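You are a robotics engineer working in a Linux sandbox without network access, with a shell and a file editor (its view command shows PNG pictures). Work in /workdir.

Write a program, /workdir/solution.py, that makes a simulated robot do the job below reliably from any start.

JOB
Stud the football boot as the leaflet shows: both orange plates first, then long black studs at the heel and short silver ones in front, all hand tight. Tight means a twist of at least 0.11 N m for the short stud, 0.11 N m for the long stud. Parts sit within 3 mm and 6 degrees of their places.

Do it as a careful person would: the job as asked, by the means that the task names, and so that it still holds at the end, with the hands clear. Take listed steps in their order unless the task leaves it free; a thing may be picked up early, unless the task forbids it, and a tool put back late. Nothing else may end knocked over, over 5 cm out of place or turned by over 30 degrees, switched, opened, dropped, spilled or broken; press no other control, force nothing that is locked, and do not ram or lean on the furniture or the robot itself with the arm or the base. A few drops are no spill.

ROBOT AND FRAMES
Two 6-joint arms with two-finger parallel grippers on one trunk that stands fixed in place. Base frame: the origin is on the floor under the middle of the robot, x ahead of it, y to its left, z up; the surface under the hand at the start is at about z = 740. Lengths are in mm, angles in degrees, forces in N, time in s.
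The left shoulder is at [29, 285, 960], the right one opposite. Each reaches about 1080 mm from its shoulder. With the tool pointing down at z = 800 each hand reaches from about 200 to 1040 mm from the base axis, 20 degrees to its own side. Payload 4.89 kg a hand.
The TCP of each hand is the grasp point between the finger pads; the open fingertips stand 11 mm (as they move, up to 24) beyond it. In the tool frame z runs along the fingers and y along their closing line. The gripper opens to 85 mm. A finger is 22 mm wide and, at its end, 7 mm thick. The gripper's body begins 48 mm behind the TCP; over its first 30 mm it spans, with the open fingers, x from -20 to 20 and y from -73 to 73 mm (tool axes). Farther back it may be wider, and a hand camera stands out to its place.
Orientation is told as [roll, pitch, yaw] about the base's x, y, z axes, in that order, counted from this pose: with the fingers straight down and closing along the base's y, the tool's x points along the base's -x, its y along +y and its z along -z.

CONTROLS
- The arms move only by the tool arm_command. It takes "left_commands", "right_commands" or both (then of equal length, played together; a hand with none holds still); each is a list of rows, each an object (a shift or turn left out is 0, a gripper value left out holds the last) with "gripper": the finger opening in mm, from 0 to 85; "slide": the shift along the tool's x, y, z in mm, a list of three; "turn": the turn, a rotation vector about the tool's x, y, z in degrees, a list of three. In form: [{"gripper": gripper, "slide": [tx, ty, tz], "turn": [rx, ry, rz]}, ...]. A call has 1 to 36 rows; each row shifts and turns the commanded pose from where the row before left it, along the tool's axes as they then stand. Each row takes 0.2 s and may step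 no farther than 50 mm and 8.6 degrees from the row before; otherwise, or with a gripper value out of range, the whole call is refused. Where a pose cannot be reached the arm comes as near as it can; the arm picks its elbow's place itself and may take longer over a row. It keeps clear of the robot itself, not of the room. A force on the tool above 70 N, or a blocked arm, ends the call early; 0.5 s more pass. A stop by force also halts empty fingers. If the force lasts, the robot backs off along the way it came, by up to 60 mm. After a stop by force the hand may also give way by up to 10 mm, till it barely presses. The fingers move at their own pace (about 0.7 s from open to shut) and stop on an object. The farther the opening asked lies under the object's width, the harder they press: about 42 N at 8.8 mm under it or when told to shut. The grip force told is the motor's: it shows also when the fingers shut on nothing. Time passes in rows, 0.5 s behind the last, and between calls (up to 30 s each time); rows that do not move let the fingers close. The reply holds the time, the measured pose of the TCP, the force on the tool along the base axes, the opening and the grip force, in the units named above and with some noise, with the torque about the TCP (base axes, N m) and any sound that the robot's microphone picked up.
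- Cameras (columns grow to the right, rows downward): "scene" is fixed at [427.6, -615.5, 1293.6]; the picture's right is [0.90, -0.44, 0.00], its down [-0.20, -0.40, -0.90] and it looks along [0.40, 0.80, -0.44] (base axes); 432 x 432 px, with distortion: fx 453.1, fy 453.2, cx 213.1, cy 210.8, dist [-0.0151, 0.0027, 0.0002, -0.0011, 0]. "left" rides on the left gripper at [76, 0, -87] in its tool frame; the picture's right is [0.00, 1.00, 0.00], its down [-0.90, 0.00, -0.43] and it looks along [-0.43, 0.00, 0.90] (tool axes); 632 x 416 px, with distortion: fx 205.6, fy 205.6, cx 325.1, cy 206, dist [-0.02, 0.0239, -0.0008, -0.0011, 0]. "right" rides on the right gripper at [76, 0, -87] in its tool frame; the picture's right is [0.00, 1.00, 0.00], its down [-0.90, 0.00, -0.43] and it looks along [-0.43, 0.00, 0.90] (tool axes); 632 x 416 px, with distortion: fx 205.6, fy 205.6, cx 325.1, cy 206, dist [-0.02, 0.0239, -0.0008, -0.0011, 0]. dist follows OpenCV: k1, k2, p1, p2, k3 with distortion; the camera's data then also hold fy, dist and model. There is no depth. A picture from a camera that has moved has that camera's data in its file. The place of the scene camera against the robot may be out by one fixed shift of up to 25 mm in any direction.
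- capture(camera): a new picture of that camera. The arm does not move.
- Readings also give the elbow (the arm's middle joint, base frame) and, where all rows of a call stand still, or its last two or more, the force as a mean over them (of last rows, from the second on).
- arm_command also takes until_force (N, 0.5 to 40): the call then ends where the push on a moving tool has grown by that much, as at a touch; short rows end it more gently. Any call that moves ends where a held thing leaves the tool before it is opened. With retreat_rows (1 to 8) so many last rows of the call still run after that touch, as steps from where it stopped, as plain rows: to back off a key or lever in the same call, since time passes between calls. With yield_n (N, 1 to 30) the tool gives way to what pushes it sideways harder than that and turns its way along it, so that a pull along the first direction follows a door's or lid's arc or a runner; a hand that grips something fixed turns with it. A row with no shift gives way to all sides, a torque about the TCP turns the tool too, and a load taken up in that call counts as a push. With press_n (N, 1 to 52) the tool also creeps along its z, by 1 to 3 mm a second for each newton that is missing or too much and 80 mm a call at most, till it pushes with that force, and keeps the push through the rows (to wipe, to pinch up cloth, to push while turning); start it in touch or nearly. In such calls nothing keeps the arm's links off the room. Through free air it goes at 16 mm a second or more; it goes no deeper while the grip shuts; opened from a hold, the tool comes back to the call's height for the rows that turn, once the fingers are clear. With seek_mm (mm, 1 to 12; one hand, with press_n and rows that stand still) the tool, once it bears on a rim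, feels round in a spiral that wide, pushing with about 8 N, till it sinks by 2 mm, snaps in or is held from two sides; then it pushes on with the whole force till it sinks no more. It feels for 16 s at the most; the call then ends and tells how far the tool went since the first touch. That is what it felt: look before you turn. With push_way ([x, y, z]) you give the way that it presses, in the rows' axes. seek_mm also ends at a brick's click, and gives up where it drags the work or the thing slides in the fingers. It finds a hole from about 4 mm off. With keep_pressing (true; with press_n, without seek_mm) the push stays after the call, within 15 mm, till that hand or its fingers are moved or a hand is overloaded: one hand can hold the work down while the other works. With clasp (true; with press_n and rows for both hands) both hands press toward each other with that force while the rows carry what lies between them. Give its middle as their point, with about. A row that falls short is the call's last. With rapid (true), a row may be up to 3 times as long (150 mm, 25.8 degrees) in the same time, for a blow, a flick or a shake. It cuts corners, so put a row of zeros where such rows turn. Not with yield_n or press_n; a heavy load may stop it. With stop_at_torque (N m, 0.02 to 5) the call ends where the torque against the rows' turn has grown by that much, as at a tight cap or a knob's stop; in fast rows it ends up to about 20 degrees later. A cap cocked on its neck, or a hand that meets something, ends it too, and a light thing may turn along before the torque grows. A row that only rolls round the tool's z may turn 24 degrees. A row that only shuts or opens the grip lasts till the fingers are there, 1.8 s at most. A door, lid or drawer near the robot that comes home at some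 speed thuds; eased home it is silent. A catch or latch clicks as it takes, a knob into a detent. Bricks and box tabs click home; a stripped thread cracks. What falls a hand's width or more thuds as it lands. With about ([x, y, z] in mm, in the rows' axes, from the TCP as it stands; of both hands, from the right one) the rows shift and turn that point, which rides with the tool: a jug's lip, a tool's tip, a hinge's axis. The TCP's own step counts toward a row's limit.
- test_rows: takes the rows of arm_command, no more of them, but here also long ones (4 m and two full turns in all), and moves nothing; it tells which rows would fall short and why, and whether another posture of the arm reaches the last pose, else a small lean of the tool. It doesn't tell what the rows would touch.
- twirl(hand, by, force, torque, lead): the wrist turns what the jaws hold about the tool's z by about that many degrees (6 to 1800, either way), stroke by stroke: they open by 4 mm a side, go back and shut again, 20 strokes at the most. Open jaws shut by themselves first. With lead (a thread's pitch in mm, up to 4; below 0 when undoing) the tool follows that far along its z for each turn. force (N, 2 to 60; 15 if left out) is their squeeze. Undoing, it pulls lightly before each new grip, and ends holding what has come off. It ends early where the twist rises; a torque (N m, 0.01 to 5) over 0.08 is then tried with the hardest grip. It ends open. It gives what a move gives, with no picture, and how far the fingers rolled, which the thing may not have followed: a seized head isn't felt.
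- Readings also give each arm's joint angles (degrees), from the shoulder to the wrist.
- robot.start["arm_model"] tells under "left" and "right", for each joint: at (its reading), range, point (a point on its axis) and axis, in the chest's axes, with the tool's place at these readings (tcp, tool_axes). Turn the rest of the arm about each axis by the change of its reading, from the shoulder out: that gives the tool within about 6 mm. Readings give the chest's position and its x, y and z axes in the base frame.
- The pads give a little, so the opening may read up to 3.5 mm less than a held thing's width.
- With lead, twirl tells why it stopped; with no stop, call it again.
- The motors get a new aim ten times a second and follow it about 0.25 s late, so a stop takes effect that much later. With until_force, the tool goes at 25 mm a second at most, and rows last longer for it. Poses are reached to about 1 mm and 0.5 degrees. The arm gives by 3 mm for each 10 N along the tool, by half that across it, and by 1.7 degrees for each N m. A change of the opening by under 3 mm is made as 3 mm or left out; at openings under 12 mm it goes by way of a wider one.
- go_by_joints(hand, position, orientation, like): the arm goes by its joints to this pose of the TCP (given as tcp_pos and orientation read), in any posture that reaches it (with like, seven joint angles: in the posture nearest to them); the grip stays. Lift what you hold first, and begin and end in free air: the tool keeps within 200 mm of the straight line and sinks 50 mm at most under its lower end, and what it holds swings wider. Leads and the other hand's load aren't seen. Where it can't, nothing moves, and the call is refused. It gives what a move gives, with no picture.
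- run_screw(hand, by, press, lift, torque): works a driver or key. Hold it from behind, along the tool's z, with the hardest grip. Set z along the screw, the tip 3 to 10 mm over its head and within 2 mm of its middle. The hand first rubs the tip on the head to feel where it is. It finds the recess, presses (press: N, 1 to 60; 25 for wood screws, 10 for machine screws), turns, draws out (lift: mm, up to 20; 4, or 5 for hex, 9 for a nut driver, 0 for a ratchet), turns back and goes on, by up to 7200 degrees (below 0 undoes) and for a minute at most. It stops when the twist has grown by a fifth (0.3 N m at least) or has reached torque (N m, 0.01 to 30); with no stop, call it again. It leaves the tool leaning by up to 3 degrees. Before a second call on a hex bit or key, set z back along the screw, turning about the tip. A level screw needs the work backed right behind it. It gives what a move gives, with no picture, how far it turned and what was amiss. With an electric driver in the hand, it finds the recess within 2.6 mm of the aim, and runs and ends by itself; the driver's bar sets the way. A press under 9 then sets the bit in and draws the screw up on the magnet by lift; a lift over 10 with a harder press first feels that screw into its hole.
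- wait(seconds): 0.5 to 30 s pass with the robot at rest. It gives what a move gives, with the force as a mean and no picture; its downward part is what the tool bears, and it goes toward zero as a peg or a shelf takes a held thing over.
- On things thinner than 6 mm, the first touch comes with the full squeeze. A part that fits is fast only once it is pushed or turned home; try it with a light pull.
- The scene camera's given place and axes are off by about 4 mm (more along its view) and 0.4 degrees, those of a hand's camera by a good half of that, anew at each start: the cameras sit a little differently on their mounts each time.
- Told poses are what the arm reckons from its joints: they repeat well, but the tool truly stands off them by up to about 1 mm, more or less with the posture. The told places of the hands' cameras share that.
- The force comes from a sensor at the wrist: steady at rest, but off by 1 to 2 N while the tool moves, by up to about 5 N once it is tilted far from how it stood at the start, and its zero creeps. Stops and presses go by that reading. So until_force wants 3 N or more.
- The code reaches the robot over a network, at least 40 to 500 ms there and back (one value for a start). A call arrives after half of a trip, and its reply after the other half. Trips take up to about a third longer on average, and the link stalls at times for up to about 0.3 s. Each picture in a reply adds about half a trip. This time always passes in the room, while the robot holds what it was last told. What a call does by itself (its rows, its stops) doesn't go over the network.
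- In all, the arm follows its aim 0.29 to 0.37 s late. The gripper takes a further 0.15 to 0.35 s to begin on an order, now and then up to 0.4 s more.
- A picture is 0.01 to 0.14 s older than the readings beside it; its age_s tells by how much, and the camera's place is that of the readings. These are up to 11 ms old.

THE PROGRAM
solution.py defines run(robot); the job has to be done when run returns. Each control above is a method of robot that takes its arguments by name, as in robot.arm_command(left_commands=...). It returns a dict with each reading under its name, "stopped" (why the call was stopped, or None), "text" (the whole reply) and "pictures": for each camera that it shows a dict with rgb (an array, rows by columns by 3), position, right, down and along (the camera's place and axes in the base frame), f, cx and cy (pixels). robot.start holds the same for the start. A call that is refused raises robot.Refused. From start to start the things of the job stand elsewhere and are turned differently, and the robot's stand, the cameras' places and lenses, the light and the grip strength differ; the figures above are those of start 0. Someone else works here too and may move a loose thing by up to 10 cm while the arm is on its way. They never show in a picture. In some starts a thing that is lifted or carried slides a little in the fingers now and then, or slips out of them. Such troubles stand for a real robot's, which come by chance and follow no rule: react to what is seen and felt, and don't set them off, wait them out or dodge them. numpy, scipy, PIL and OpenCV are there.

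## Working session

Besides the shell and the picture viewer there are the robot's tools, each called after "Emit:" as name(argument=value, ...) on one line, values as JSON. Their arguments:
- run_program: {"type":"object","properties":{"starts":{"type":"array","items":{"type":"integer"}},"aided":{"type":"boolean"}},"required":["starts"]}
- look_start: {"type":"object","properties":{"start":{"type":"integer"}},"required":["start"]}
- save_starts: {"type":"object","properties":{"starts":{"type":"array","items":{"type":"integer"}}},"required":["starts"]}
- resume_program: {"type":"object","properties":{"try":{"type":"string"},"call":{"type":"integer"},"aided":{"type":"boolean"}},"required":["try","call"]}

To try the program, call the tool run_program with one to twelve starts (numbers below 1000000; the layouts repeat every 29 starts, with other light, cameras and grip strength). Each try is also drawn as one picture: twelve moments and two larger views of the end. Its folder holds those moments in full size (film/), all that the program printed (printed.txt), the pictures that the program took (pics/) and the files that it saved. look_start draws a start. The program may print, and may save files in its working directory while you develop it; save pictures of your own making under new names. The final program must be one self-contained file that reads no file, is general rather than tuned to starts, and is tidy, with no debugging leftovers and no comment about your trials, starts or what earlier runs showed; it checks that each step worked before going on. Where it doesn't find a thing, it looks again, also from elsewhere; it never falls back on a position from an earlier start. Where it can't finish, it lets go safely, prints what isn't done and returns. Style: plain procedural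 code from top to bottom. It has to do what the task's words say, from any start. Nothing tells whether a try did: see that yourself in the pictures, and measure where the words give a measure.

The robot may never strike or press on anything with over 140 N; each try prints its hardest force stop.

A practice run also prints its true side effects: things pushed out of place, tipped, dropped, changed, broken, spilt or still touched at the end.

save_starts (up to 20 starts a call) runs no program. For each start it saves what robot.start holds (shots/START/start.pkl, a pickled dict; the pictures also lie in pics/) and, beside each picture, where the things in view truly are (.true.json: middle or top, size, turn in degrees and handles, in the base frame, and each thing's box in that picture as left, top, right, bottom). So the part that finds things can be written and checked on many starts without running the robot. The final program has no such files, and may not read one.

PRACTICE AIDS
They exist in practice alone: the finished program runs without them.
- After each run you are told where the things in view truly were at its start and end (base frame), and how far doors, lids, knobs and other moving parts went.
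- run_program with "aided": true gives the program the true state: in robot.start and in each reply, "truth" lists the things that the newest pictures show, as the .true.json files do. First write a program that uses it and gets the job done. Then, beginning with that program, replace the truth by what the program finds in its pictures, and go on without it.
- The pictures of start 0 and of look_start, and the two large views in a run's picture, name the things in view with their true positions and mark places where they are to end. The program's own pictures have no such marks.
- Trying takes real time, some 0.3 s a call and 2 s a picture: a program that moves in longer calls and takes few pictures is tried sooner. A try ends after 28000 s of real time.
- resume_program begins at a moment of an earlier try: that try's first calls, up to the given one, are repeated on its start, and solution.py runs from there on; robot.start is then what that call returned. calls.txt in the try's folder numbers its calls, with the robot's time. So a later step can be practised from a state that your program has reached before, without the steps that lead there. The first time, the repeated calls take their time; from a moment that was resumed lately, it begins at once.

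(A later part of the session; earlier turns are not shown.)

```bash
cd /workdir; ls; wc -l src/*.py; cat mk.sh; cat dev/log.py dev/main.py dev/ed.py
```

```text
dev
mk.sh
pics
runs
shots
solution.py
src
start0
v
   78 src/10_head.py
  361 src/20_motion.py
  171 src/30_vision.py
   75 src/35_plates_seen.py
  130 src/40_studs_seen.py
  137 src/50_search.py
  153 src/60_handling.py
   96 src/65_plates.py
  222 src/70_studs.py
   49 src/90_run.py
 1472 total
#!/bin/bash
cd /workdir; cat src/*.py dev/log.py dev/main.py > solution.py; python3 -c "import ast;ast.parse(open('solution.py').read())" && python3 -m pyflakes solution.py 2>/dev/null | head


# ---- dev logging
import pickle, time
np.set_printoptions(precision=1, suppress=True, linewidth=200)
LOG = open("log.txt", "w")
def log(*a):
    print(*a, file=LOG); LOG.flush()
def r1(v, n=1): return np.round(np.array(v, float), n).tolist()
LIMIT = 1600
class Enough(Exception): pass
class Logged:
    def __init__(self, robot):
        self.robot, self.start, self.Refused, self.n = robot, robot.start, robot.Refused, 0
    def capture(self, camera):
        r = self.robot.capture(camera=camera); self.n += 1
        self.truth = r.get("truth", [])
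        rec = {"picture": r["pictures"][camera], "hand": camera, "truth": self.truth,
               "reply": {k: v for k, v in STATE["reply"].items() if k not in ("pictures", "text", "truth")},
               "now": {k: v for k, v in r.items() if k not in ("pictures", "text", "truth")},
               "state": {k: v for k, v in STATE.items() if k not in ("robot", "reply")}}
        pickle.dump(rec, open("v_%03d.pkl" % self.n, "wb"))
        cv2.imwrite("v_%03d.png" % self.n, rec["picture"]["rgb"][..., ::-1])
        log("#%d capture" % self.n, camera)
        hold = STATE.get("hold")
        if hold and self.truth:
            p = held_pose(hold)
            for t in self.truth:
                if hold["name"] in t["name"] and np.linalg.norm(np.array(t["centre"]) - p[:3]) < 30:
                    up = {"short": 5.5, "long": 8, "heel": 2.5, "forefoot": 8}[hold["name"]]
                    log("   truth-held", r1(t["centre"] - p[:3] - up * upright(*p[3:])), t.get("yaw"), t.get("tilt"), "expected lean", r1(p[4]))
        return r
    def __getattr__(self, name):
        def call(**kw):
            if STATE["reply"]["t"] > LIMIT: raise Enough()
            r = getattr(self.robot, name)(**kw); self.n += 1
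            for h in HANDS:
                if h + "_commands" in kw or kw.get("hand") == h:
                    log("#%d t%.1f %s n%d" % (self.n, r["t"], h[0], len(kw.get(h + "_commands", []))),
                        {k: v for k, v in kw.items() if "commands" not in k} or "", r1(r[h + "_tcp_pos"]), r1(r[h + "_orientation"]),
                        "F", r1(r[h + "_ft_force"]), "T", r1(r[h + "_ft_torque"], 3), "g", r[h + "_finger_gap"], r[h + "_grasp_force"],
                        ("STOP " + r["stopped"][:150]) if r["stopped"] else "")
            for l in r["text"].split("\n"):
                if any(w in l.lower() for w in ("sound", "heard", "click", "thud", "crack", "seek", "sank", "short")): log("    >>", l[:260])
            return r
        return call


_run = run
def run(robot):
    try:
        _run(Logged(robot))
    except Enough:
        print("dev time limit")
    log("END")
def sub(f,a,b):
    f='/workdir/src/'+f; s=open(f).read(); assert s.count(a)==1,(f,s.count(a),a); open(f,'w').write(s.replace(a,b))
def fn(f,name,new):
    import re
    f='/workdir/src/'+f; s=open(f).read(); i=s.index('def %s('%name); m=re.search(r'\n\n\n(?=\S)',s[i:]); j=i+m.start() if m else len(s.rstrip())
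    if new.strip(): s=s[:i]+new.strip('\n')+s[j:]
    else: s=s[:i]+s[j:].lstrip('\n')
    open(f,'w').write(s.rstrip()+'\n')
H,M,V,PS,SS,SE,HA,PL,ST,R='10_head.py 20_motion.py 30_vision.py 35_plates_seen.py 40_studs_seen.py 50_search.py 60_handling.py 65_plates.py 70_studs.py 90_run.py'.split()
```

```bash
cd /workdir; cat src/10_head.py src/20_motion.py
```

```text
"""Stud a football boot: forefoot plate, heel plate, four short studs, two long studs.

Lengths are in mm and angles in degrees, in the robot's base frame. A hand's pose is
[x, y, z, yaw, lean]: the TCP, the heading of the hand (its camera is behind it), and
how far the fingers point forward from straight down. The closing line is always level.
"""
import itertools

import cv2
import numpy as np
from scipy.ndimage import map_coordinates
from scipy.spatial.transform import Rotation

HANDS = ("left", "right")
UP = np.array([0.0, 0.0, 1.0])
DOWN_AXES = np.diag([-1.0, 1.0, -1.0])

# Heights of the table, of the stand's foot, of the tops of the wooden boards and of the sole.
TABLE, STAND, BOARD, SOLE = 740.0, 752.0, 760.0, 890.0
PLATE_THICKNESS = 5.0
MOUTH = SOLE + PLATE_THICKNESS
TRAVEL = 965.0
HOVER = 28.0

# The boot in its own frame: x toward the toe, from the middle of the forefoot sockets.
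SOCKETS = np.array([[-144, -18], [-144, 22], [-29, -27], [-29, 27], [29, -26], [29, 20]], float)
# Bolts and the collar of the stand, which shine like studs.
BOLTS = np.array([[-160, -35], [-160, 35], [-20, -35], [-20, 35], [-124, -16]], float)
# Rows of x, the sole's two edges, and the height of the boot's lowest point.
BOOT_SHAPE = np.array([[-187, -6, 8, 812], [-180, -24, 24, 803], [-165, -38, 34, 800],
                       [-140, -46, 37, 800], [-70, -45, 37, 800], [-35, -50, 44, 808],
                       [10, -52, 52, 820], [40, -46, 51, 829], [65, -32, 42, 838],
                       [80, -16, 28, 852], [88, 0, 10, 864]], float)

# Places round the boot from which the table is searched.
LOOKOUTS = np.array([[170, -60], [-310, -60], [-60, -190], [200, 60], [-280, 60], [330, -130], [-60, 20]], float)

# The plates: outline and holes, place on the boot as x, y and yaw, the turns that leave them
# looking the same, and the height on them that the fingertips stay above.
PLATES = {
    "forefoot": {"outline": np.array([[-45, -31.8], [-36.3, -40.5], [32.5, -38.8], [45, -26.5],
                                      [45, 24.5], [35, 34.8], [-36.3, 42.8], [-45, 34]]),
                 "holes": SOCKETS[2:] + [0, 1.5], "place": [0, -1.5, 0], "alike": [0], "ledge": 5.8},
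    "heel": {"outline": np.array([[-33, -12], [-18.5, -22], [18.5, -22], [33, -12],
                                  [33, 12], [18.5, 22], [-18.5, 22], [-33, 12]]),
             "holes": np.array([[-20, 0], [20, 0]], float), "place": [-144, 2, 90], "alike": [0, 180], "ledge": 0.0}}

# How wide each part is where it is gripped, and how far the fingers open for it.
WIDTH = {"forefoot": 10.0, "heel": 44.0, "short": 18.0, "long": 18.0}
OPENING = {"forefoot": 32.0, "heel": 62.0, "short": 32.0, "long": 32.0}

# The studs: which go where, their length above the flange's underside, their thread, and the
# ways they can rest, as tilts: standing, leaning on the flange, lying, and head down.
STUD_ORDER = [(2, "short"), (3, "short"), (4, "short"), (5, "short"), (0, "long"), (1, "long")]
STUD_LENGTH = {"short": 15.0, "long": 20.0}
THREAD_LENGTH, THREAD_PITCH, THREAD_TURN = 4.0, 0.8, 1540.0
STANDING, LEANING, LYING, HEAD_DOWN = 0.0, 27.0, 98.0, 180.0
RESTING_TILTS = {"short": (STANDING, LEANING, LYING, 114.0, 149.0, HEAD_DOWN),
                 "long": (STANDING, LEANING, LYING, HEAD_DOWN)}

# Twists in N m: a stud is snug, tight with a margin, or too stiff to go on by pinching.
SNUG, TIGHT, STIFF = 0.08, 0.125, 0.2
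STROKE_OPENING = 23.5
FINGERTIP_PRESS = 45.0

# Sideways offsets to try when a part does not go home at once.
NUDGES = np.array([[0, 0], [1, 0], [-1, 0], [0, 1], [0, -1], [1, 1], [-1, -1], [1, -1], [-1, 1]], float)

# Size and enlargement of the patch of a picture in which a stud is measured.
PATCH, ZOOM = 360, 3

STATE = {}


class Trouble(Exception):
    """A step did not go as planned; the message says how."""


# ---------------------------------------------------------------- geometry

def unit(v):
    return v / np.linalg.norm(v, axis=-1, keepdims=True)


def heading(angle):
    """Level unit vector(s) at this angle from the base's x."""
    angle = np.radians(angle)
    return np.stack([np.cos(angle), np.sin(angle), 0 * angle], -1)


def bearing(v):
    return np.degrees(np.arctan2(v[1], v[0]))


def wrap(angle, middle=0.0):
    return (angle - middle + 180.0) % 360.0 - 180.0 + middle


def upright(yaw, lean):
    """Unit vector(s) that point up from a thing with this yaw and lean."""
    lean = np.radians(lean)[..., None]
    return np.cos(lean) * UP - np.sin(lean) * heading(yaw)


def placed(points, poses):
    """Points of a thing's own frame in the base frame, for one pose of the thing or many."""
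    poses = np.asarray(poses, float)[..., None, :]
    yaw, lean = poses[..., 3], poses[..., 4]
    return (poses[..., :3] + points[..., :1] * upright(yaw, lean - 90)
            + points[..., 1:2] * heading(yaw + 90) + points[..., 2:] * upright(yaw, lean))


def at_height(points, z):
    return np.column_stack([points, np.full(len(points), z)])


def circle(radius, count):
    return radius * heading(np.arange(count) * 360.0 / count)


def axes_of(pose):
    return Rotation.from_euler("yz", [-pose[4], pose[3]], degrees=True).as_matrix() @ DOWN_AXES


def shifted(pose, shift):
    return np.concatenate([pose[:3] + shift, pose[3:]])


def holding(point, yaw, lean, offset):
    """The hand's pose at which a point with this offset in the tool frame lies here."""
    pose = np.append(point, [yaw, lean])
    return shifted(pose, -axes_of(pose) @ offset)


def flipped(pose):
    """The pose turned by half a turn about its own upright."""
    return pose * [1, 1, 1, 1, -1] + [0, 0, 0, 180, 0]


def distance(a, b):
    """Level distance of two places."""
    return np.hypot(a[0] - b[0], a[1] - b[1])


def climb(score, start, steps, reach=1, halvings=5):
    """Maximise a score that takes many rows of parameters, on ever finer grids."""
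    best, steps = np.array(start, float), np.array(steps, float)
    while halvings:
        grid = itertools.product(*[range(-reach, reach + 1) if step else [0] for step in steps])
        tried = best + np.array(list(grid)) * steps
        scores, reach = score(tried), 1
        if scores.max() > scores[len(scores) // 2] + 1e-4:
            best = tried[scores.argmax()]
        else:
            steps, halvings = steps / 2, halvings - 1
    return best, scores.max()


# ---------------------------------------------------------------- the arms

def arm_sizes(start, hand):
    """Shoulder, side offset and link lengths of an arm, from the robot's own model."""
    model = start["arm_model"][hand]
    point, across = np.array(model["point"]), np.array(model["axis"][1])
    links = np.diff(point[[1, 3, 4]], axis=0)
    links -= np.outer(links @ across, across)
    return {"shoulder": point[0] + start["chest position"],
            "offset": (point[6] - point[0]) @ across,
            "length": np.linalg.norm(links, axis=1).sum(),
            "wrist": np.linalg.norm(point[6] - point[5] - ((point[6] - point[5]) @ model["axis"][6])
                                    * np.array(model["axis"][6])),
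            "hand": abs((model["tcp"] - point[5]) @ model["axis"][6])}


def posture(hand, pose):
    """Stretch left in the arm, roll of the last joint, the arm's heading, and its wrist joints."""
    arm, axes = STATE["arms"][hand], axes_of(pose)
    wrist = pose[:3] - arm["hand"] * axes[:, 2]
    away = (wrist - arm["shoulder"])[:2]
    ahead = bearing(away) - np.degrees(np.arcsin(arm["offset"] / max(np.hypot(*away), 200.0)))
    side = heading(ahead + 90)
    outward = unit(np.cross(axes[:, 2], side))
    inner = wrist - arm["wrist"] * outward
    span = inner - arm["shoulder"]
    roll = np.degrees(np.arctan2(-axes[:, 1] @ outward, -axes[:, 0] @ outward))
    return {"slack": arm["length"] - np.hypot(span @ heading(ahead), span[2]),
            "roll": wrap(roll, pose[3] - ahead), "ahead": ahead,
            "joints": np.array([wrist, inner, inner - arm["offset"] * side])}


def ahead_at(hand, point):
    """The yaw at which the hand points along its arm, above this point."""
    return posture(hand, np.array([point[0], point[1], TRAVEL, 0, 0]))["ahead"]


def reachable(hand, pose, slack=8.0):
    found = posture(hand, pose)
    return found["slack"] >= slack and abs(found["roll"]) <= 168


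def within_reach(hand, pose):
    """The pose, drawn in toward the shoulder as far as the arm's length asks."""
    for _ in range(4):
        found = posture(hand, pose)
        pose = shifted(pose, -max(0.0, 7.0 - found["slack"]) * heading(found["ahead"]))
    return pose


# ---------------------------------------------------------------- moving

def reading(hand, name):
    return np.array(STATE["reply"][hand + "_" + name], float)


def measured_axes(hand):
    return Rotation.from_euler("xyz", reading(hand, "orientation"), degrees=True).as_matrix() @ DOWN_AXES


def aim(hand):
    return STATE["aim"][hand].copy()


def measured_pose(hand):
    axes, place = measured_axes(hand), reading(hand, "tcp_pos")
    yaw = wrap(bearing(axes[:, 1]) - 90, ahead_at(hand, place))
    return np.append(place, [yaw, np.degrees(np.arctan2(axes[:, 2] @ heading(yaw), -axes[2, 2]))])


def take_measured_as_aim(hand):
    STATE["aim"][hand], STATE["aim_axes"][hand] = measured_pose(hand), measured_axes(hand)


def off_aim(hand):
    """How far the hand is from its aim: the shift in mm, or twice the turn in degrees."""
    turn = Rotation.from_matrix(STATE["aim_axes"][hand].T @ measured_axes(hand)).magnitude()
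    return max(np.linalg.norm(reading(hand, "tcp_pos") - aim(hand)[:3]), 2 * np.degrees(turn))


def between(start, end, step, turn):
    """Evenly spaced poses from after start to end."""
    count = max(np.linalg.norm(end[:3] - start[:3]) / step, np.hypot(*(end - start)[3:]) / turn, 1)
    return list(np.linspace(start, end, int(np.ceil(count)) + 1)[1:])


def along(poses, step=45.0, turn=8.0):
    return [pose for start, end in zip(poses, poses[1:]) for pose in between(start, end, step, turn)]


def play(hand, steps, **options):
    """Run steps that are poses or finger openings. Returns why a call was stopped, if one was."""
    for first in range(0, len(steps), 36):
        poses, axes, rows = [aim(hand)], STATE["aim_axes"][hand], []
        for step in steps[first:first + 36]:
            if np.ndim(step) == 0:
                rows.append({"gripper": float(step)})
                continue
            turn = Rotation.from_matrix(axes.T @ axes_of(step)).as_rotvec(degrees=True)
            rows.append({"slide": ((step[:3] - poses[-1][:3]) @ axes).round(4).tolist(), "turn": turn.round(4).tolist()})
            poses, axes = poses + [step], axes_of(step)
        try:
            STATE["reply"] = STATE["robot"].arm_command(**{hand + "_commands": rows}, **options)
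        except STATE["robot"].Refused as refusal:
            raise Trouble("the robot refused a move (%s)" % refusal) from None
        STATE["aim"][hand], STATE["aim_axes"][hand] = poses[-1], axes
        stopped = STATE["reply"]["stopped"]
        if stopped and len(poses) > 1:
            passed = np.array(along(poses, 0.2, 0.2))
            pose = passed[np.linalg.norm(passed - measured_pose(hand), axis=1).argmin()]
            STATE["aim"][hand], STATE["aim_axes"][hand] = pose, axes_of(pose)
        if off_aim(hand) > 7:
            take_measured_as_aim(hand)
            stopped = stopped or "the arm fell short"
        if aim(hand)[2] > TRAVEL - 2:
            STATE["way_out"][hand] = []
        if stopped:
            return stopped
    return None


def move(hand, *poses, step=45.0, opening=None, **options):
    """Go through free air in straight lines, and come to rest at the last pose."""
    if off_aim(hand) > 1.5:
        take_measured_as_aim(hand)
    first = [] if opening is None else [opening]
    stopped = play(hand, first + along([aim(hand), *poses], step) + [poses[-1]], **options)
    if stopped:
        raise Trouble(stopped)


def arrive(hand, pose):
    """Go a short way to a pose, and correct what the arm missed."""
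    move(hand, pose, step=15)
    miss = pose[:3] - reading(hand, "tcp_pos")
    if np.hypot(*miss[:2]) > 0.8:
        play(hand, [shifted(pose, 0.8 * miss)] * 2)
        STATE["aim"][hand] = pose


def feel(hand, shift, force=4.0):
    """Move slowly by this shift; True if something was touched on the way."""
    return bool(play(hand, along([aim(hand), shifted(aim(hand), shift)], 2.0), until_force=force))


def aloft(hand, pose):
    """The pose at a height at which the hand clears everything on the table."""
    return within_reach(hand, shifted(pose, max(0.0, TRAVEL - pose[2]) * UP))


def travel(hand, way, opening=None):
    """Leave by the way the hand came, cross over and come down along this way.
    Among the things on the table the hand goes slowly, and stops at a touch."""
    make_way_for(hand)
    rise(hand, aloft(hand, way[0]), opening=opening)
    STATE["way_out"][hand] = way[::-1]
    poses = along([aim(hand), *way], 25)
    low = [pose for pose in poses if pose[2] < min(way[-1][2] + 30, BOARD + 80)]
    move(hand, *poses[:len(poses) - len(low)])
    if low:
        move(hand, *low, until_force=12.0)


def rise(hand, *poses, opening=None):
    way = [aim(hand)] + [pose for pose in STATE["way_out"][hand] if pose[2] > aim(hand)[2] + 2]
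    way.append(aloft(hand, way[-1]))
    move(hand, *along(way, 25), *[within_reach(hand, pose) for pose in along([way[-1], *poses], 40, 7.9)])
    if opening is not None and abs(reading(hand, "finger_gap") - opening) > 3:
        play(hand, [opening])


def rest_pose(hand):
    return np.append(STATE["arms"][hand]["shoulder"] * [1, 0.95, 1] + [440, 0, 120], [0, 0])


def park(hand):
    if np.linalg.norm(aim(hand) - rest_pose(hand)) > 20:
        rise(hand, rest_pose(hand))


def make_way_for(hand):
    park(HANDS[hand == "left"])


# ---------------------------------------------------------------- keeping clear

def fingertip(opening):
    """How far the fingertips stand beyond the TCP; they swing on links 57 mm long."""
    return np.sqrt(57.15 ** 2 - (opening / 2 - 5.5) ** 2) - 32.85


def hand_boxes(opening):
    """Boxes (low and high corner) round the hand's half with y > 0, in the tool frame."""
    y, tip = opening / 2, fingertip(opening)
    return np.array([[[-11, y, tip - 38], [11, y + 7, tip]],
                     [[-9, y, tip - 45], [9, y + 12.5, tip - 7]],
                     [[-14, y, tip - 62], [14, y + 34, tip - 42]],
                     [[-20, y - 4, tip - 78], [20, min(y + 45, 73), tip - 62]],
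                     [[-20, 0, -88], [20, min(y + 53, 73), -48]],
                     [[-36, 0, -290], [36, 22, -98]],
                     [[-22, 0, -290], [22, 40, -88]],
                     [[-31, 0, -290], [31, 31, -98]],
                     [[-56, 0, -123], [-28, 16, -83]],
                     [[64, 0, -118], [90, 22, -82]],
                     [[40, 0, -125], [101, 22, -98]]], float)


def box_corners(boxes):
    return np.stack([boxes[:, pick, [0, 1, 2]] for pick in itertools.product((0, 1), repeat=3)], 1)


def clearance(hand, pose, opening, cloud):
    """Distance of the hand and wrist from the table and from a cloud of points.
    The fingers, whose place is known best, are allowed 5 mm closer than the rest."""
    axes, boxes = axes_of(pose), hand_boxes(opening)
    credit = np.where(np.arange(len(boxes)) < 2, 5.0, 0.0)
    local = (cloud - pose[:3]) @ axes
    local[:, 1] = np.abs(local[:, 1])
    local = local[(np.abs(local[:, 0]) < 130) & (local[:, 1] < 105) & (local[:, 2] < 55)]
    outside = np.maximum(np.maximum(boxes[:, :1] - local, local - boxes[:, 1:]), 0)
    to_cloud = np.linalg.norm(outside, axis=2).min(1, initial=99.0)
    to_table = (box_corners(boxes) @ axes[2]).min(1) + pose[2] - TABLE
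    inside = np.where(to_cloud > 0, 1.0, 0.0)
    joints = posture(hand, pose)["joints"]
    to_wrist = min(np.linalg.norm(cloud - joints[:, None], axis=2).min(), joints[:, 2].min() - TABLE) - 72
    return min((np.minimum(to_cloud, to_table) + credit * inside).min(), to_wrist)


def on_boot(points):
    return placed(np.array(points, float), STATE["boot"])


def boot_points():
    """Points on the boot's surface, in its own frame."""
    points = []
    for x in np.arange(BOOT_SHAPE[0, 0], BOOT_SHAPE[-1, 0] + 1, 5.5):
        near, far, low = (np.interp(x, BOOT_SHAPE[:, 0], BOOT_SHAPE[:, k]) for k in (1, 2, 3))
        for angle in np.radians(np.arange(0, 181, 12)):
            points.append([x, (near + far + (far - near) * np.cos(angle)) / 2,
                           SOLE - 15 - (SOLE - 15 - low) * np.sqrt(abs(np.sin(angle)))])
        points += [[x, y, SOLE] for y in np.linspace(near, far, 9)]
    return points


def stud_cloud(place, length=20.0):
    return place + np.vstack([circle(9.5, 12) + UP, circle(8.7, 12) + 9 * UP, circle(6.5, 8) + length * UP])


def fixed_cloud():
    """Points on the boot with what has been fitted to it, on its stand, and on the leaflet behind it."""
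    points = boot_points()
    points += [[x, y, STAND] for x in range(-172, 3, 12) for y in range(-52, 53, 13)]
    points += [p + [-105, 0, z] for p in circle(26, 12) for z in range(755, 805, 12)]
    points += [[x, 170 + 0.8 * rise, TABLE + rise] for x in range(-270, 200, 20) for rise in range(0, 280, 20)]
    for name, plate in PLATES.items():
        if name in STATE["done"]:
            x, y, yaw = plate["place"]
            points += list(placed(plate_edges(name)[0], [x, y, MOUTH, yaw, 0]))
    if "forefoot" in STATE["done"]:
        points += [[x, y, MOUTH + z] for x in np.linspace(-13, 13, 7) for y in (-6.5, 3.5) for z in (3, 7, 11)]
    for number, kind in STUD_ORDER:
        if number in STATE["done"]:
            points += list(stud_cloud(np.append(SOCKETS[number], MOUTH), STUD_LENGTH[kind]))
    return on_boot(points)


def is_clear(hand, pose, opening, cloud):
    return reachable(hand, pose) and clearance(hand, pose, opening, cloud) >= 5.5


def way_in(hand, pose, opening, cloud):
    """Poses from aloft down to a little before this pose along which the hand stays clear, or None."""
    if not is_clear(hand, pose, opening, cloud):
        return None
    forward = axes_of(pose)[:, 2]
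    for back in (0, 50, 110, 180) if pose[4] else (0,):
        entry = within_reach(hand, shifted(pose, -(HOVER + back) * forward))
        way = [aloft(hand, entry), entry, within_reach(hand, shifted(pose, -HOVER * forward))]
        if all(clearance(hand, passed, opening, cloud) >= 5.5 for passed in along(way + [pose], 14)):
            return way
    return None
```

```bash
cd /workdir; cat src/30_vision.py src/35_plates_seen.py src/40_studs_seen.py
```

```text
# ---------------------------------------------------------------- pictures

def as_view(picture, hand):
    """A hand camera's picture with its corrected place, and the hand's pose."""
    axes = measured_axes(hand)
    return {"rgb": picture["rgb"].astype(np.float32) + 4,
            "position": reading(hand, "tcp_pos") + axes @ STATE["mount"][hand],
            "axes": np.array([picture["right"], picture["down"], picture["along"]]),
            "focal": np.array([picture["f"], picture.get("fy", picture["f"])]),
            "centre": np.array([picture["cx"], picture["cy"]]),
            "dist": np.array(picture.get("dist", np.zeros(5)), float),
            "hand": hand, "tcp": reading(hand, "tcp_pos"), "tool": axes,
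            "opening": float(reading(hand, "finger_gap"))}


def look(hand):
    return as_view(STATE["robot"].capture(camera=hand)["pictures"][hand], hand)


def project(view, points):
    local = (points - view["position"]) @ view["axes"].T
    depth = np.maximum(local[..., 2], 5.0)
    x, y = np.clip(local[..., 0] / depth, -2.5, 2.5), np.clip(local[..., 1] / depth, -2.5, 2.5)
    k1, k2, p1, p2, k3 = view["dist"]
    r = x * x + y * y
    radial = 1 + r * (k1 + r * (k2 + r * k3))
    return np.stack([x * radial + 2 * p1 * x * y + p2 * (r + 2 * x * x),
                     y * radial + p1 * (r + 2 * y * y) + 2 * p2 * x * y], -1) * view["focal"] + view["centre"]


def on_level(view, pixels, z):
    """Where the rays of these pixels meet the height z."""
    matrix = np.vstack([np.column_stack([np.diag(view["focal"]), view["centre"]]), [0, 0, 1]])
    flat = cv2.undistortPoints(np.array(pixels, float).reshape(-1, 1, 2), matrix, view["dist"])[:, 0]
    rays = at_height(flat, 1.0) @ view["axes"]
    return view["position"] + rays * ((z - view["position"][2]) / np.minimum(rays[:, 2:], -0.05))


def sample(image, pixels):
    if image.ndim == 3:
        return np.stack([sample(image[..., k], pixels) for k in range(image.shape[2])], -1)
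    return map_coordinates(image, [pixels[..., 1], pixels[..., 0]], order=1, cval=0.0)


def blur(image, sigma):
    return cv2.GaussianBlur(image, (0, 0), sigma)


def cover(view, mask, points):
    """Clear the mask where the convex hull of the points shows."""
    cv2.fillConvexPoly(mask, cv2.convexHull(project(view, points).round().astype(np.int32)), 0)


def past_hand(view):
    """1 where the camera sees past its own hand."""
    mask = np.ones(view["rgb"].shape[:2], np.float32)
    for corners in box_corners(hand_boxes(view["opening"])[:5]):
        for side in (1, -1):
            cover(view, mask, view["tcp"] + (corners * [1, side, 1]) @ view["tool"].T)
    return cv2.erode(mask, np.ones((3, 3), np.uint8))


def past_boot(view):
    """1 where the camera sees past its own hand and the boot."""
    mask = past_hand(view)
    cover(view, mask, on_boot(boot_points()))
    return cv2.erode(mask, np.ones((5, 5), np.uint8))


def from_above(view, image, z, step):
    """The image laid out on the boot's surroundings at this height, and the points of its cells."""
    across, along_boot = np.meshgrid(np.arange(-300, 166, step), np.arange(-560, 500, step))
    points = on_boot(np.column_stack([along_boot.ravel(), across.ravel(), np.full(across.size, z)]))
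    points = points.reshape(*across.shape, 3)
    pixels = project(view, points).astype(np.float32)
    return cv2.remap(image, pixels[..., 0], pixels[..., 1], cv2.INTER_LINEAR), points


def tints(view):
    """How much redder than green, and greener than blue, each pixel is."""
    logs = np.log(blur(view["rgb"], 0.6) + 4)
    return logs[..., 0] - logs[..., 1], logs[..., 1] - logs[..., 2]


def calibrate_camera(hand, picture):
    """Find where the camera sits on the hand, from the pale rims of the open fingers."""
    STATE["mount"][hand] = (picture["position"] - reading(hand, "tcp_pos")) @ measured_axes(hand)
    view = as_view(picture, hand)
    inner, outer = view["opening"] / 2 + 1.7, view["opening"] / 2 + 6.9
    back, front = fingertip(view["opening"]) - 37.2, fingertip(view["opening"]) - 2.7
    edges = [(y, z, out, 0) for z in np.linspace(back + 3, front - 4, 10) for y, out in ((inner, -0.6), (outer, 0.6))]
    edges += [(y, back, 0, -0.6) for y in np.linspace(inner + 1, outer - 1, 6)]
    edges += [(y, front, 0, 1.0) for y in np.linspace(inner + 1, outer - 1, 3)]
    points = np.array([[11, side * y, z] for y, z, _, _ in edges for side in (1, -1)])
    normals = np.array([[0, side * dy, dz] for _, _, dy, dz in edges for side in (1, -1)])
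    light = np.sqrt(blur(view["rgb"].mean(2), 0.6))

    def score(shifts):
        pale, dark = (sample(light, project(view, view["tcp"] + (p - shifts[:, None]) @ view["tool"].T))
                      for p in (points - normals, points + normals))
        return np.clip(pale - dark, -1, 1.5).mean(1)

    shift, quality = climb(score, [0, 0, 0], [1, 1, 1], reach=9)
    STATE["mount"][hand] += shift
    return quality > 0.6


# ---------------------------------------------------------------- finding the boot

def brass_spots(view):
    """Pixel centres of small yellow spots on a pale ground."""
    rgb = view["rgb"]
    yellow = blur(np.log(rgb[..., 1] / rgb[..., 2]), 0.7)
    ground = cv2.medianBlur(np.clip(rgb, 1, 255).astype(np.uint8), 41).astype(np.float32)
    extra = yellow - np.log(ground[..., 1] / ground[..., 2])
    pale = (ground.min(2) > 0.6 * ground.max(2)) & (ground.min(2) > 70)
    mask = cv2.morphologyEx(((extra > 0.3) & pale).astype(np.uint8), cv2.MORPH_CLOSE, np.ones((3, 3), np.uint8))
    outlines = cv2.findContours(mask, cv2.RETR_EXTERNAL, cv2.CHAIN_APPROX_NONE)[0]
    moments = [cv2.moments(cv2.convexHull(outline)) for outline in outlines]
    return np.array([[m["m10"] / m["m00"], m["m01"] / m["m00"]] for m in moments if 4 < m["m00"] < 900]).reshape(-1, 2)


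def match_pattern(pattern, spots, tolerance):
    """The frame [x, y, 0, yaw] that lays the most points of a flat pattern on spots, and their number."""
    frames = []
    for i, j in itertools.permutations(range(len(spots)), 2):
        for a, b in itertools.combinations(range(len(pattern)), 2):
            seen, known = spots[j, :2] - spots[i, :2], pattern[b] - pattern[a]
            if abs(np.hypot(*seen) - np.hypot(*known)) < tolerance:
                yaw = wrap(bearing(seen) - bearing(known))
                middle = placed(at_height((pattern[[a]] + pattern[[b]]) / 2, 0), [0, 0, 0, yaw, 0])[0]
                frames.append(np.append((spots[i, :2] + spots[j, :2]) / 2 - middle[:2], [0, yaw, 0]))
    if not frames:
        return None, 0
    misses = np.linalg.norm(placed(at_height(pattern, 0), frames)[:, :, None, :2] - spots[:, :2], axis=3).min(2)
    best = np.minimum(misses / tolerance, 1).sum(1).argmin()
    return frames[best], int((misses[best] < tolerance).sum())


def fit_sockets(views, boot):
    """Refine the boot's pose on the outlines of its bare brass sockets, as seen from several sides.
    Also gives what is left of the error in the camera's place, which turns with the hand,
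    and how well the sockets show."""
    rim = circle(1.0, 20)
    middles = at_height(SOCKETS, SOLE + PLATE_THICKNESS / 2)
    blues = [np.log(blur(view["rgb"][..., 2], 0.7)) for view in views]
    shown = [sample(past_hand(view), project(view, placed(middles, boot)[:, None] + 9 * rim)).min(1) for view in views]

    def score(rows):
        total = -0.002 * (rows[:, 5:] ** 2).sum(1)
        for view, blue, weight in zip(views, blues, shown):
            centres = (placed(middles, rows[:, :5]) - (rows[:, 5:] @ view["tool"].T[:2])[:, None])[:, :, None]
            slant = (centres - view["position"]) * [1, 1, 0] / (view["position"][2] - centres[..., 2:])
            outline = centres + 5.3 * rim + 1.6 * slant * np.tanh(4 * (slant * rim).sum(-1, keepdims=True))
            inside, outside = project(view, outline - 0.9 * rim), project(view, outline + 0.9 * rim)
            total += np.tanh(sample(blue, outside) - sample(blue, inside)).mean(2) @ weight / max(np.sum(shown), 6)
        return total

    row = climb(score, np.append(boot, [0, 0]), [1.2, 1.2, 0, 0.6, 0, 0, 0], reach=4, halvings=2)[0]
    row, quality = climb(score, row, [0.5, 0.5, 0.5, 0.25, 0, 0.5, 0.5], halvings=3)
    log("   boot", r1(row, 2), r1(quality, 2), r1(np.sum(shown, 0)))
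    return row[:5] * [1, 1, 0, 1, 0], row[5:], quality


def boot_in(view):
    """The boot's pose, if a view shows its pattern of sockets."""
    pixels = brass_spots(view)
    spots = on_level(view, pixels, SOLE + 3) if len(pixels) else np.zeros((0, 3))
    spots = spots[(spots[:, 0] > 400) & (np.hypot(spots[:, 0], spots[:, 1]) < 1150)]
    pose, count = match_pattern(SOCKETS, spots[:60], 5.0)
    return pose if count >= 5 else None


# ---------------------------------------------------------------- seeing plates
# A plate's pose is that of the middle of its underside.

def plate_edges(name):
    """Points along a plate's outline and holes, and normals that point away from its material."""
    outline, ring = at_height(PLATES[name]["outline"], 0), circle(1.0, 16)
    points = [np.append(hole, 0) + 6.1 * ring for hole in PLATES[name]["holes"]]
    normals = [-ring] * len(points)
    for start, end in zip(outline, np.roll(outline, -1, 0)):
        count = int(np.linalg.norm(end - start) / 3)
        points.append(np.linspace(start, end, count + 2)[1:-1])
        normals.append(np.tile(np.cross(unit(end - start), UP), (count, 1)))
    return np.vstack(points), np.vstack(normals)


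def fit_plate(views, name, pose, steps):
    """Refine a plate's pose on its edges; also gives how well the views confirm them.
    A sixth step lets the plate tip sideways as well."""
    points, normals = plate_edges(name)
    tops = points + PLATE_THICKNESS * UP
    reds = [(view["rgb"][..., 0] - view["rgb"][..., 1]) / blur(view["rgb"][..., 0] + 20, 12) for view in views]

    def score(rows, width):
        poses, tip = rows[:, :5], Rotation.from_euler("x", rows[:, 5:], degrees=True).as_matrix()
        low, high = placed(points @ tip, poses), placed(tops @ tip, poses)
        outward = placed(normals @ tip, poses * [0, 0, 0, 1, 1])
        total, count = 0, 10
        for view, red, weight in zip(views, blurred, weights):
            edges = np.where(((view["position"] - low) * outward).sum(-1, keepdims=True) < 0, high, low)
            pixels = project(view, edges)
            across = width * unit(project(view, edges + 0.1 * outward) - pixels + 1e-9)
            total = total + (sample(red, pixels - across) - sample(red, pixels + across)) @ weight
            count += weight.sum()
        return total / count

    row, steps = np.append(pose, 0), np.append(steps, 0)[:6]
    for width, scale, halvings in ((3.0, 1.0, 2), (1.2, 0.25, 3)):
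        blurred = [blur(red, width / 2) for red in reds]
        weights = [sample(past_hand(view), project(view, placed(tops, row[:5]))) for view in views]
        reach = 2 if scale == 1 and not steps[5] else 1
        row, quality = climb(lambda rows: score(rows, width), row, scale * steps, reach, halvings)
    return row[:5], quality


def locate_plate(view, name, rough, doubt):
    """A resting plate's pose in a view, and how well it shows. It is taken to lie flat on
    the nearest surface where that is within this doubt about its height."""
    pose, quality = fit_plate([view], name, rough, [1.5, 1.5, 2, 2, 4, 4])
    level = min((TABLE, BOARD, SOLE, MOUTH), key=lambda level: abs(level - pose[2]))
    log("   plate", name, r1(rough), r1(pose), r1(quality, 2))
    if abs(pose[2] - level) < doubt and abs(pose[4]) < 2 * doubt:
        pose = fit_plate([view], name, np.append(pose[:2], [level, pose[3], 0]), [1.5, 1.5, 0, 2, 0, 4])[0]
    return pose, quality


def plate_spots(view, name):
    """For each level, the pose in which the plate's shape best fits the orange in a view; the best comes first."""
    step, spots = 2.0, []
    orange = np.clip((tints(view)[0] - 0.34) / 0.22, 0, 1)
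    for level in (BOARD, TABLE, SOLE):
        visible = past_hand(view) if level == SOLE else past_boot(view)
        image, points = from_above(view, orange * visible, level + PLATE_THICKNESS, step)
        fits = []
        for yaw in range(0, 360 // len(PLATES[name]["alike"]), 10):
            outline = placed(at_height(PLATES[name]["outline"], 0), [0, 0, 0, yaw, 0])[:, 1::-1] / step + 34
            inside = cv2.fillConvexPoly(np.zeros((69, 69), np.float32), outline.round().astype(np.int32), 1)
            outside = cv2.dilate(inside, np.ones((3, 3), np.uint8), iterations=4) - inside
            inside -= cv2.erode(inside, np.ones((3, 3), np.uint8), iterations=4)
            match = cv2.filter2D(image, -1, inside / inside.sum() - outside / outside.sum())
            place = points[np.unravel_index(match.argmax(), match.shape)]
            fits.append((match.max(), np.append(place[:2], [level, STATE["boot"][3] + yaw, 0])))
        spots.append(max(fits, key=lambda fit: fit[0]))
    return [pose for match, pose in sorted(spots, key=lambda spot: -spot[0]) if match > 0.55]
# ---------------------------------------------------------------- finding studs
# A stud's pose is that of a hand whose fingers point along its thread, with the TCP
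# in the middle of its flange's underside.

def stud_middle(kind, pose):
    return pose[:3] + STUD_LENGTH[kind] / 2 * upright(*pose[3:])


def stud_edges(kind, axes, toward):
    """Edges of studs with these axes, seen from one direction: their points about the
    stud's middle, their normals and their lengths."""
    length = STUD_LENGTH[kind]
    heights, radii = np.array([0.2, 9.5, length - 0.9]) - length / 2, np.array([9.8, 8.7, 6.5])
    across = unit(np.cross(toward, [0.6, 0.8, 0.01]))
    ring = circle(1.0, 24) @ np.array([across, np.cross(toward, across), toward])
    axes = axes[:, None]
    slope = (ring * axes).sum(-1, keepdims=True)
    radial = ring - slope * axes
    widest = (heights * slope + radii * np.linalg.norm(radial, axis=-1, keepdims=True)).argmax(-1)[..., None]
    radial = unit(radial + 1e-6 * across)
    facing = axes @ toward
    face = np.where(facing > 0, 2, 0)[..., None]
    outline = heights[widest] * axes + radii[widest] * radial
    rim = heights[face] * axes + radii[face] * radial
    stub = (heights[0] - 2.8) * axes + 2.6 * ring
    points, normals, lengths = [], [], []
    for corners, weight in ((outline, 1.0), (rim, 0.5 * (widest != face)[..., 0] * (abs(facing) > 0.2)),
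                            (stub, 1.0 * (facing < 0.15))):
        chord = np.roll(corners, -1, 1) - corners
        for share in (0.17, 0.5, 0.83) if corners is outline else (0.5,):
            points.append(corners + share * chord)
            normals.append(np.broadcast_to(unit(ring + np.roll(ring, -1, 0)), corners.shape))
            lengths.append(weight * np.linalg.norm(np.cross(chord, toward), axis=-1) / (3 if corners is outline else 1))
    return np.hstack(points), np.hstack(normals), np.hstack(lengths)


def edge_maps(view, centre):
    """A patch round a point, enlarged: how much each pixel is an edge, for 12 directions."""
    corner = project(view, centre) - PATCH / 2 / ZOOM
    warp = np.column_stack([ZOOM * np.eye(2), -ZOOM * corner])
    logs = np.log(cv2.warpAffine(view["rgb"], warp, (PATCH, PATCH), flags=cv2.INTER_CUBIC,
                                 borderMode=cv2.BORDER_REPLICATE).clip(4) + 8)
    down, right = np.gradient(blur(logs, 0.55 * ZOOM) * ZOOM, axis=(0, 1))
    down, right = (rise + 1.5 * (rise - rise.mean(2, keepdims=True)) for rise in (down, right))
    rises = np.array([np.linalg.norm(right * c + down * s, axis=2) for c, s, _ in circle(1.0, 24)[:12].astype(np.float32)])
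    strength = np.tanh(rises / (0.1 + 3 * np.median(rises[0])))
    visible = cv2.warpAffine(past_hand(view), warp, (PATCH, PATCH))
    return corner, (strength - 0.5 * np.roll(strength, 6, 0) - 0.2) * visible


def stud_scores(view, maps, kind, axes, middles):
    """The length of edge that the view confirms, for each axis and each place of the middle."""
    corner, strength = maps
    centre = middles.mean(0)
    points, normals, lengths = stud_edges(kind, axes, unit(view["position"] - centre))
    pixels = project(view, centre + points)
    outward = project(view, centre + points + 0.1 * normals) - pixels
    directions = np.round(np.arctan2(outward[..., 1], outward[..., 0]) * 12 / np.pi).astype(int) % 12
    shifts = (project(view, middles) - project(view, centre))[:, None]
    scores = []
    for edge, direction, length in zip(pixels - corner, directions, lengths):
        at = np.clip(np.round((edge + shifts) * ZOOM).astype(int), 0, PATCH - 1)
        scores.append(strength[direction, at[..., 1], at[..., 0]] @ length)
    return np.array(scores)


def lattice(reach, step, rise=0.0):
    level, upright = np.arange(-reach, reach + 1e-6, step), np.arange(-rise, rise + 1e-6, step)
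    return np.array(list(itertools.product(level, level, upright)))


def fit_stud(views, kind, middle, tilts, reach, rise, yaws=np.arange(0, 360, 15.0)):
    """For each tilt, the stud's best pose near this middle and its score; the best comes first."""
    maps = [edge_maps(view, middle) for view in views]
    fits = []
    for tilt in tilts:
        place, turns = middle, yaws if tilt % 180 else yaws[:1]
        for shifts in (lattice(reach, min(1.5, reach / 3), rise), lattice(1.5, 0.5, min(rise, 1.5)),
                       lattice(0.4, 0.2, min(rise, 0.4))):
            axes = upright(turns, np.full(len(turns), tilt))
            scores = sum(stud_scores(view, found, kind, axes, place + shifts) for view, found in zip(views, maps))
            turn, shift = np.unravel_index(scores.argmax(), scores.shape)
            place, yaw = place + shifts[shift], turns[turn]
            turns = yaw + np.arange(-12, 13, 3.0) if len(turns) > 1 else turns
        fits.append((scores.max() / len(views), np.append(place - STUD_LENGTH[kind] / 2 * axes[turn], [yaw, tilt])))
    return sorted(fits, key=lambda fit: -fit[0])


def stud_kind(views, middle):
    """Silver studs are short and black ones long."""
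    around = middle + lattice(4.5, 1.5, 0.0)
    pale = [np.percentile(sample(view["rgb"][..., 2], project(view, around)), 65) for view in views]
    return "short" if np.mean(pale) > 72 else "long"


def stud_spots(view, level):
    """Small pale or dark things on the table or on the sole: how well a stud fits them, their kind and their middle."""
    step, on_sole = 1.5, level > BOARD
    visible = past_hand(view) - past_boot(view) if on_sole else past_boot(view)
    layers, points = from_above(view, np.dstack([blur(view["rgb"], 0.5), visible]), level + 8, step)
    logs = np.log(layers[..., :3] + 6)
    wide, narrow = (cv2.getStructuringElement(cv2.MORPH_ELLIPSE, (size, size)) for size in (23, 5))
    wood = blur((logs[..., 0] - logs[..., 2] > 0.4).astype(np.float32), 14) > 0.45
    allowed = cv2.erode(layers[..., 3], narrow, iterations=2) > 0.5
    fitted = SOCKETS[list(STATE["turned"])] if on_sole else BOLTS
    spots = []
    for contrast in (cv2.morphologyEx(logs[..., 2], cv2.MORPH_TOPHAT, wide),
                     cv2.morphologyEx(logs.max(2), cv2.MORPH_BLACKHAT, wide)):
        contrast = blur(cv2.morphologyEx(contrast, cv2.MORPH_OPEN, narrow), 2.5)
        peaks = (contrast == cv2.dilate(contrast, wide)) & (contrast > (0.15 if on_sole else 0.3)) & allowed
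        for row, column in np.argwhere(peaks):
            height = level + 8 if on_sole or wood[row, column] else TABLE + 10
            middle = on_level(view, project(view, points[row, column]), height)[0]
            before_leaflet = (middle - STATE["boot"][:3]) @ heading(STATE["boot"][3] + 90) < 163
            if before_leaflet and all(distance(middle, place) > 11 + 4 * on_sole for place in on_boot(at_height(fitted, 0))):
                kind = stud_kind([view], middle)
                score = fit_stud([view], kind, middle, (STANDING, LYING), 6, 0, np.arange(0, 360, 30.0))[0][0]
                if score > (29 if on_sole and kind == "long" else 21):
                    spots.append((score, kind, middle))
    return sorted(spots, key=lambda spot: -spot[0])


def is_wood(views, points):
    """Whether the points look like wood or a plate in all of the views that show them."""
    seen, warm = np.zeros(len(points), bool), np.ones(len(points), bool)
    for view in views:
        pixels = project(view, points)
        shown = sample(past_boot(view), pixels) > 0.5
        seen, warm = seen | shown, warm & (~shown | (sample(sum(tints(view)), pixels) > 0.42))
    return seen & warm
```

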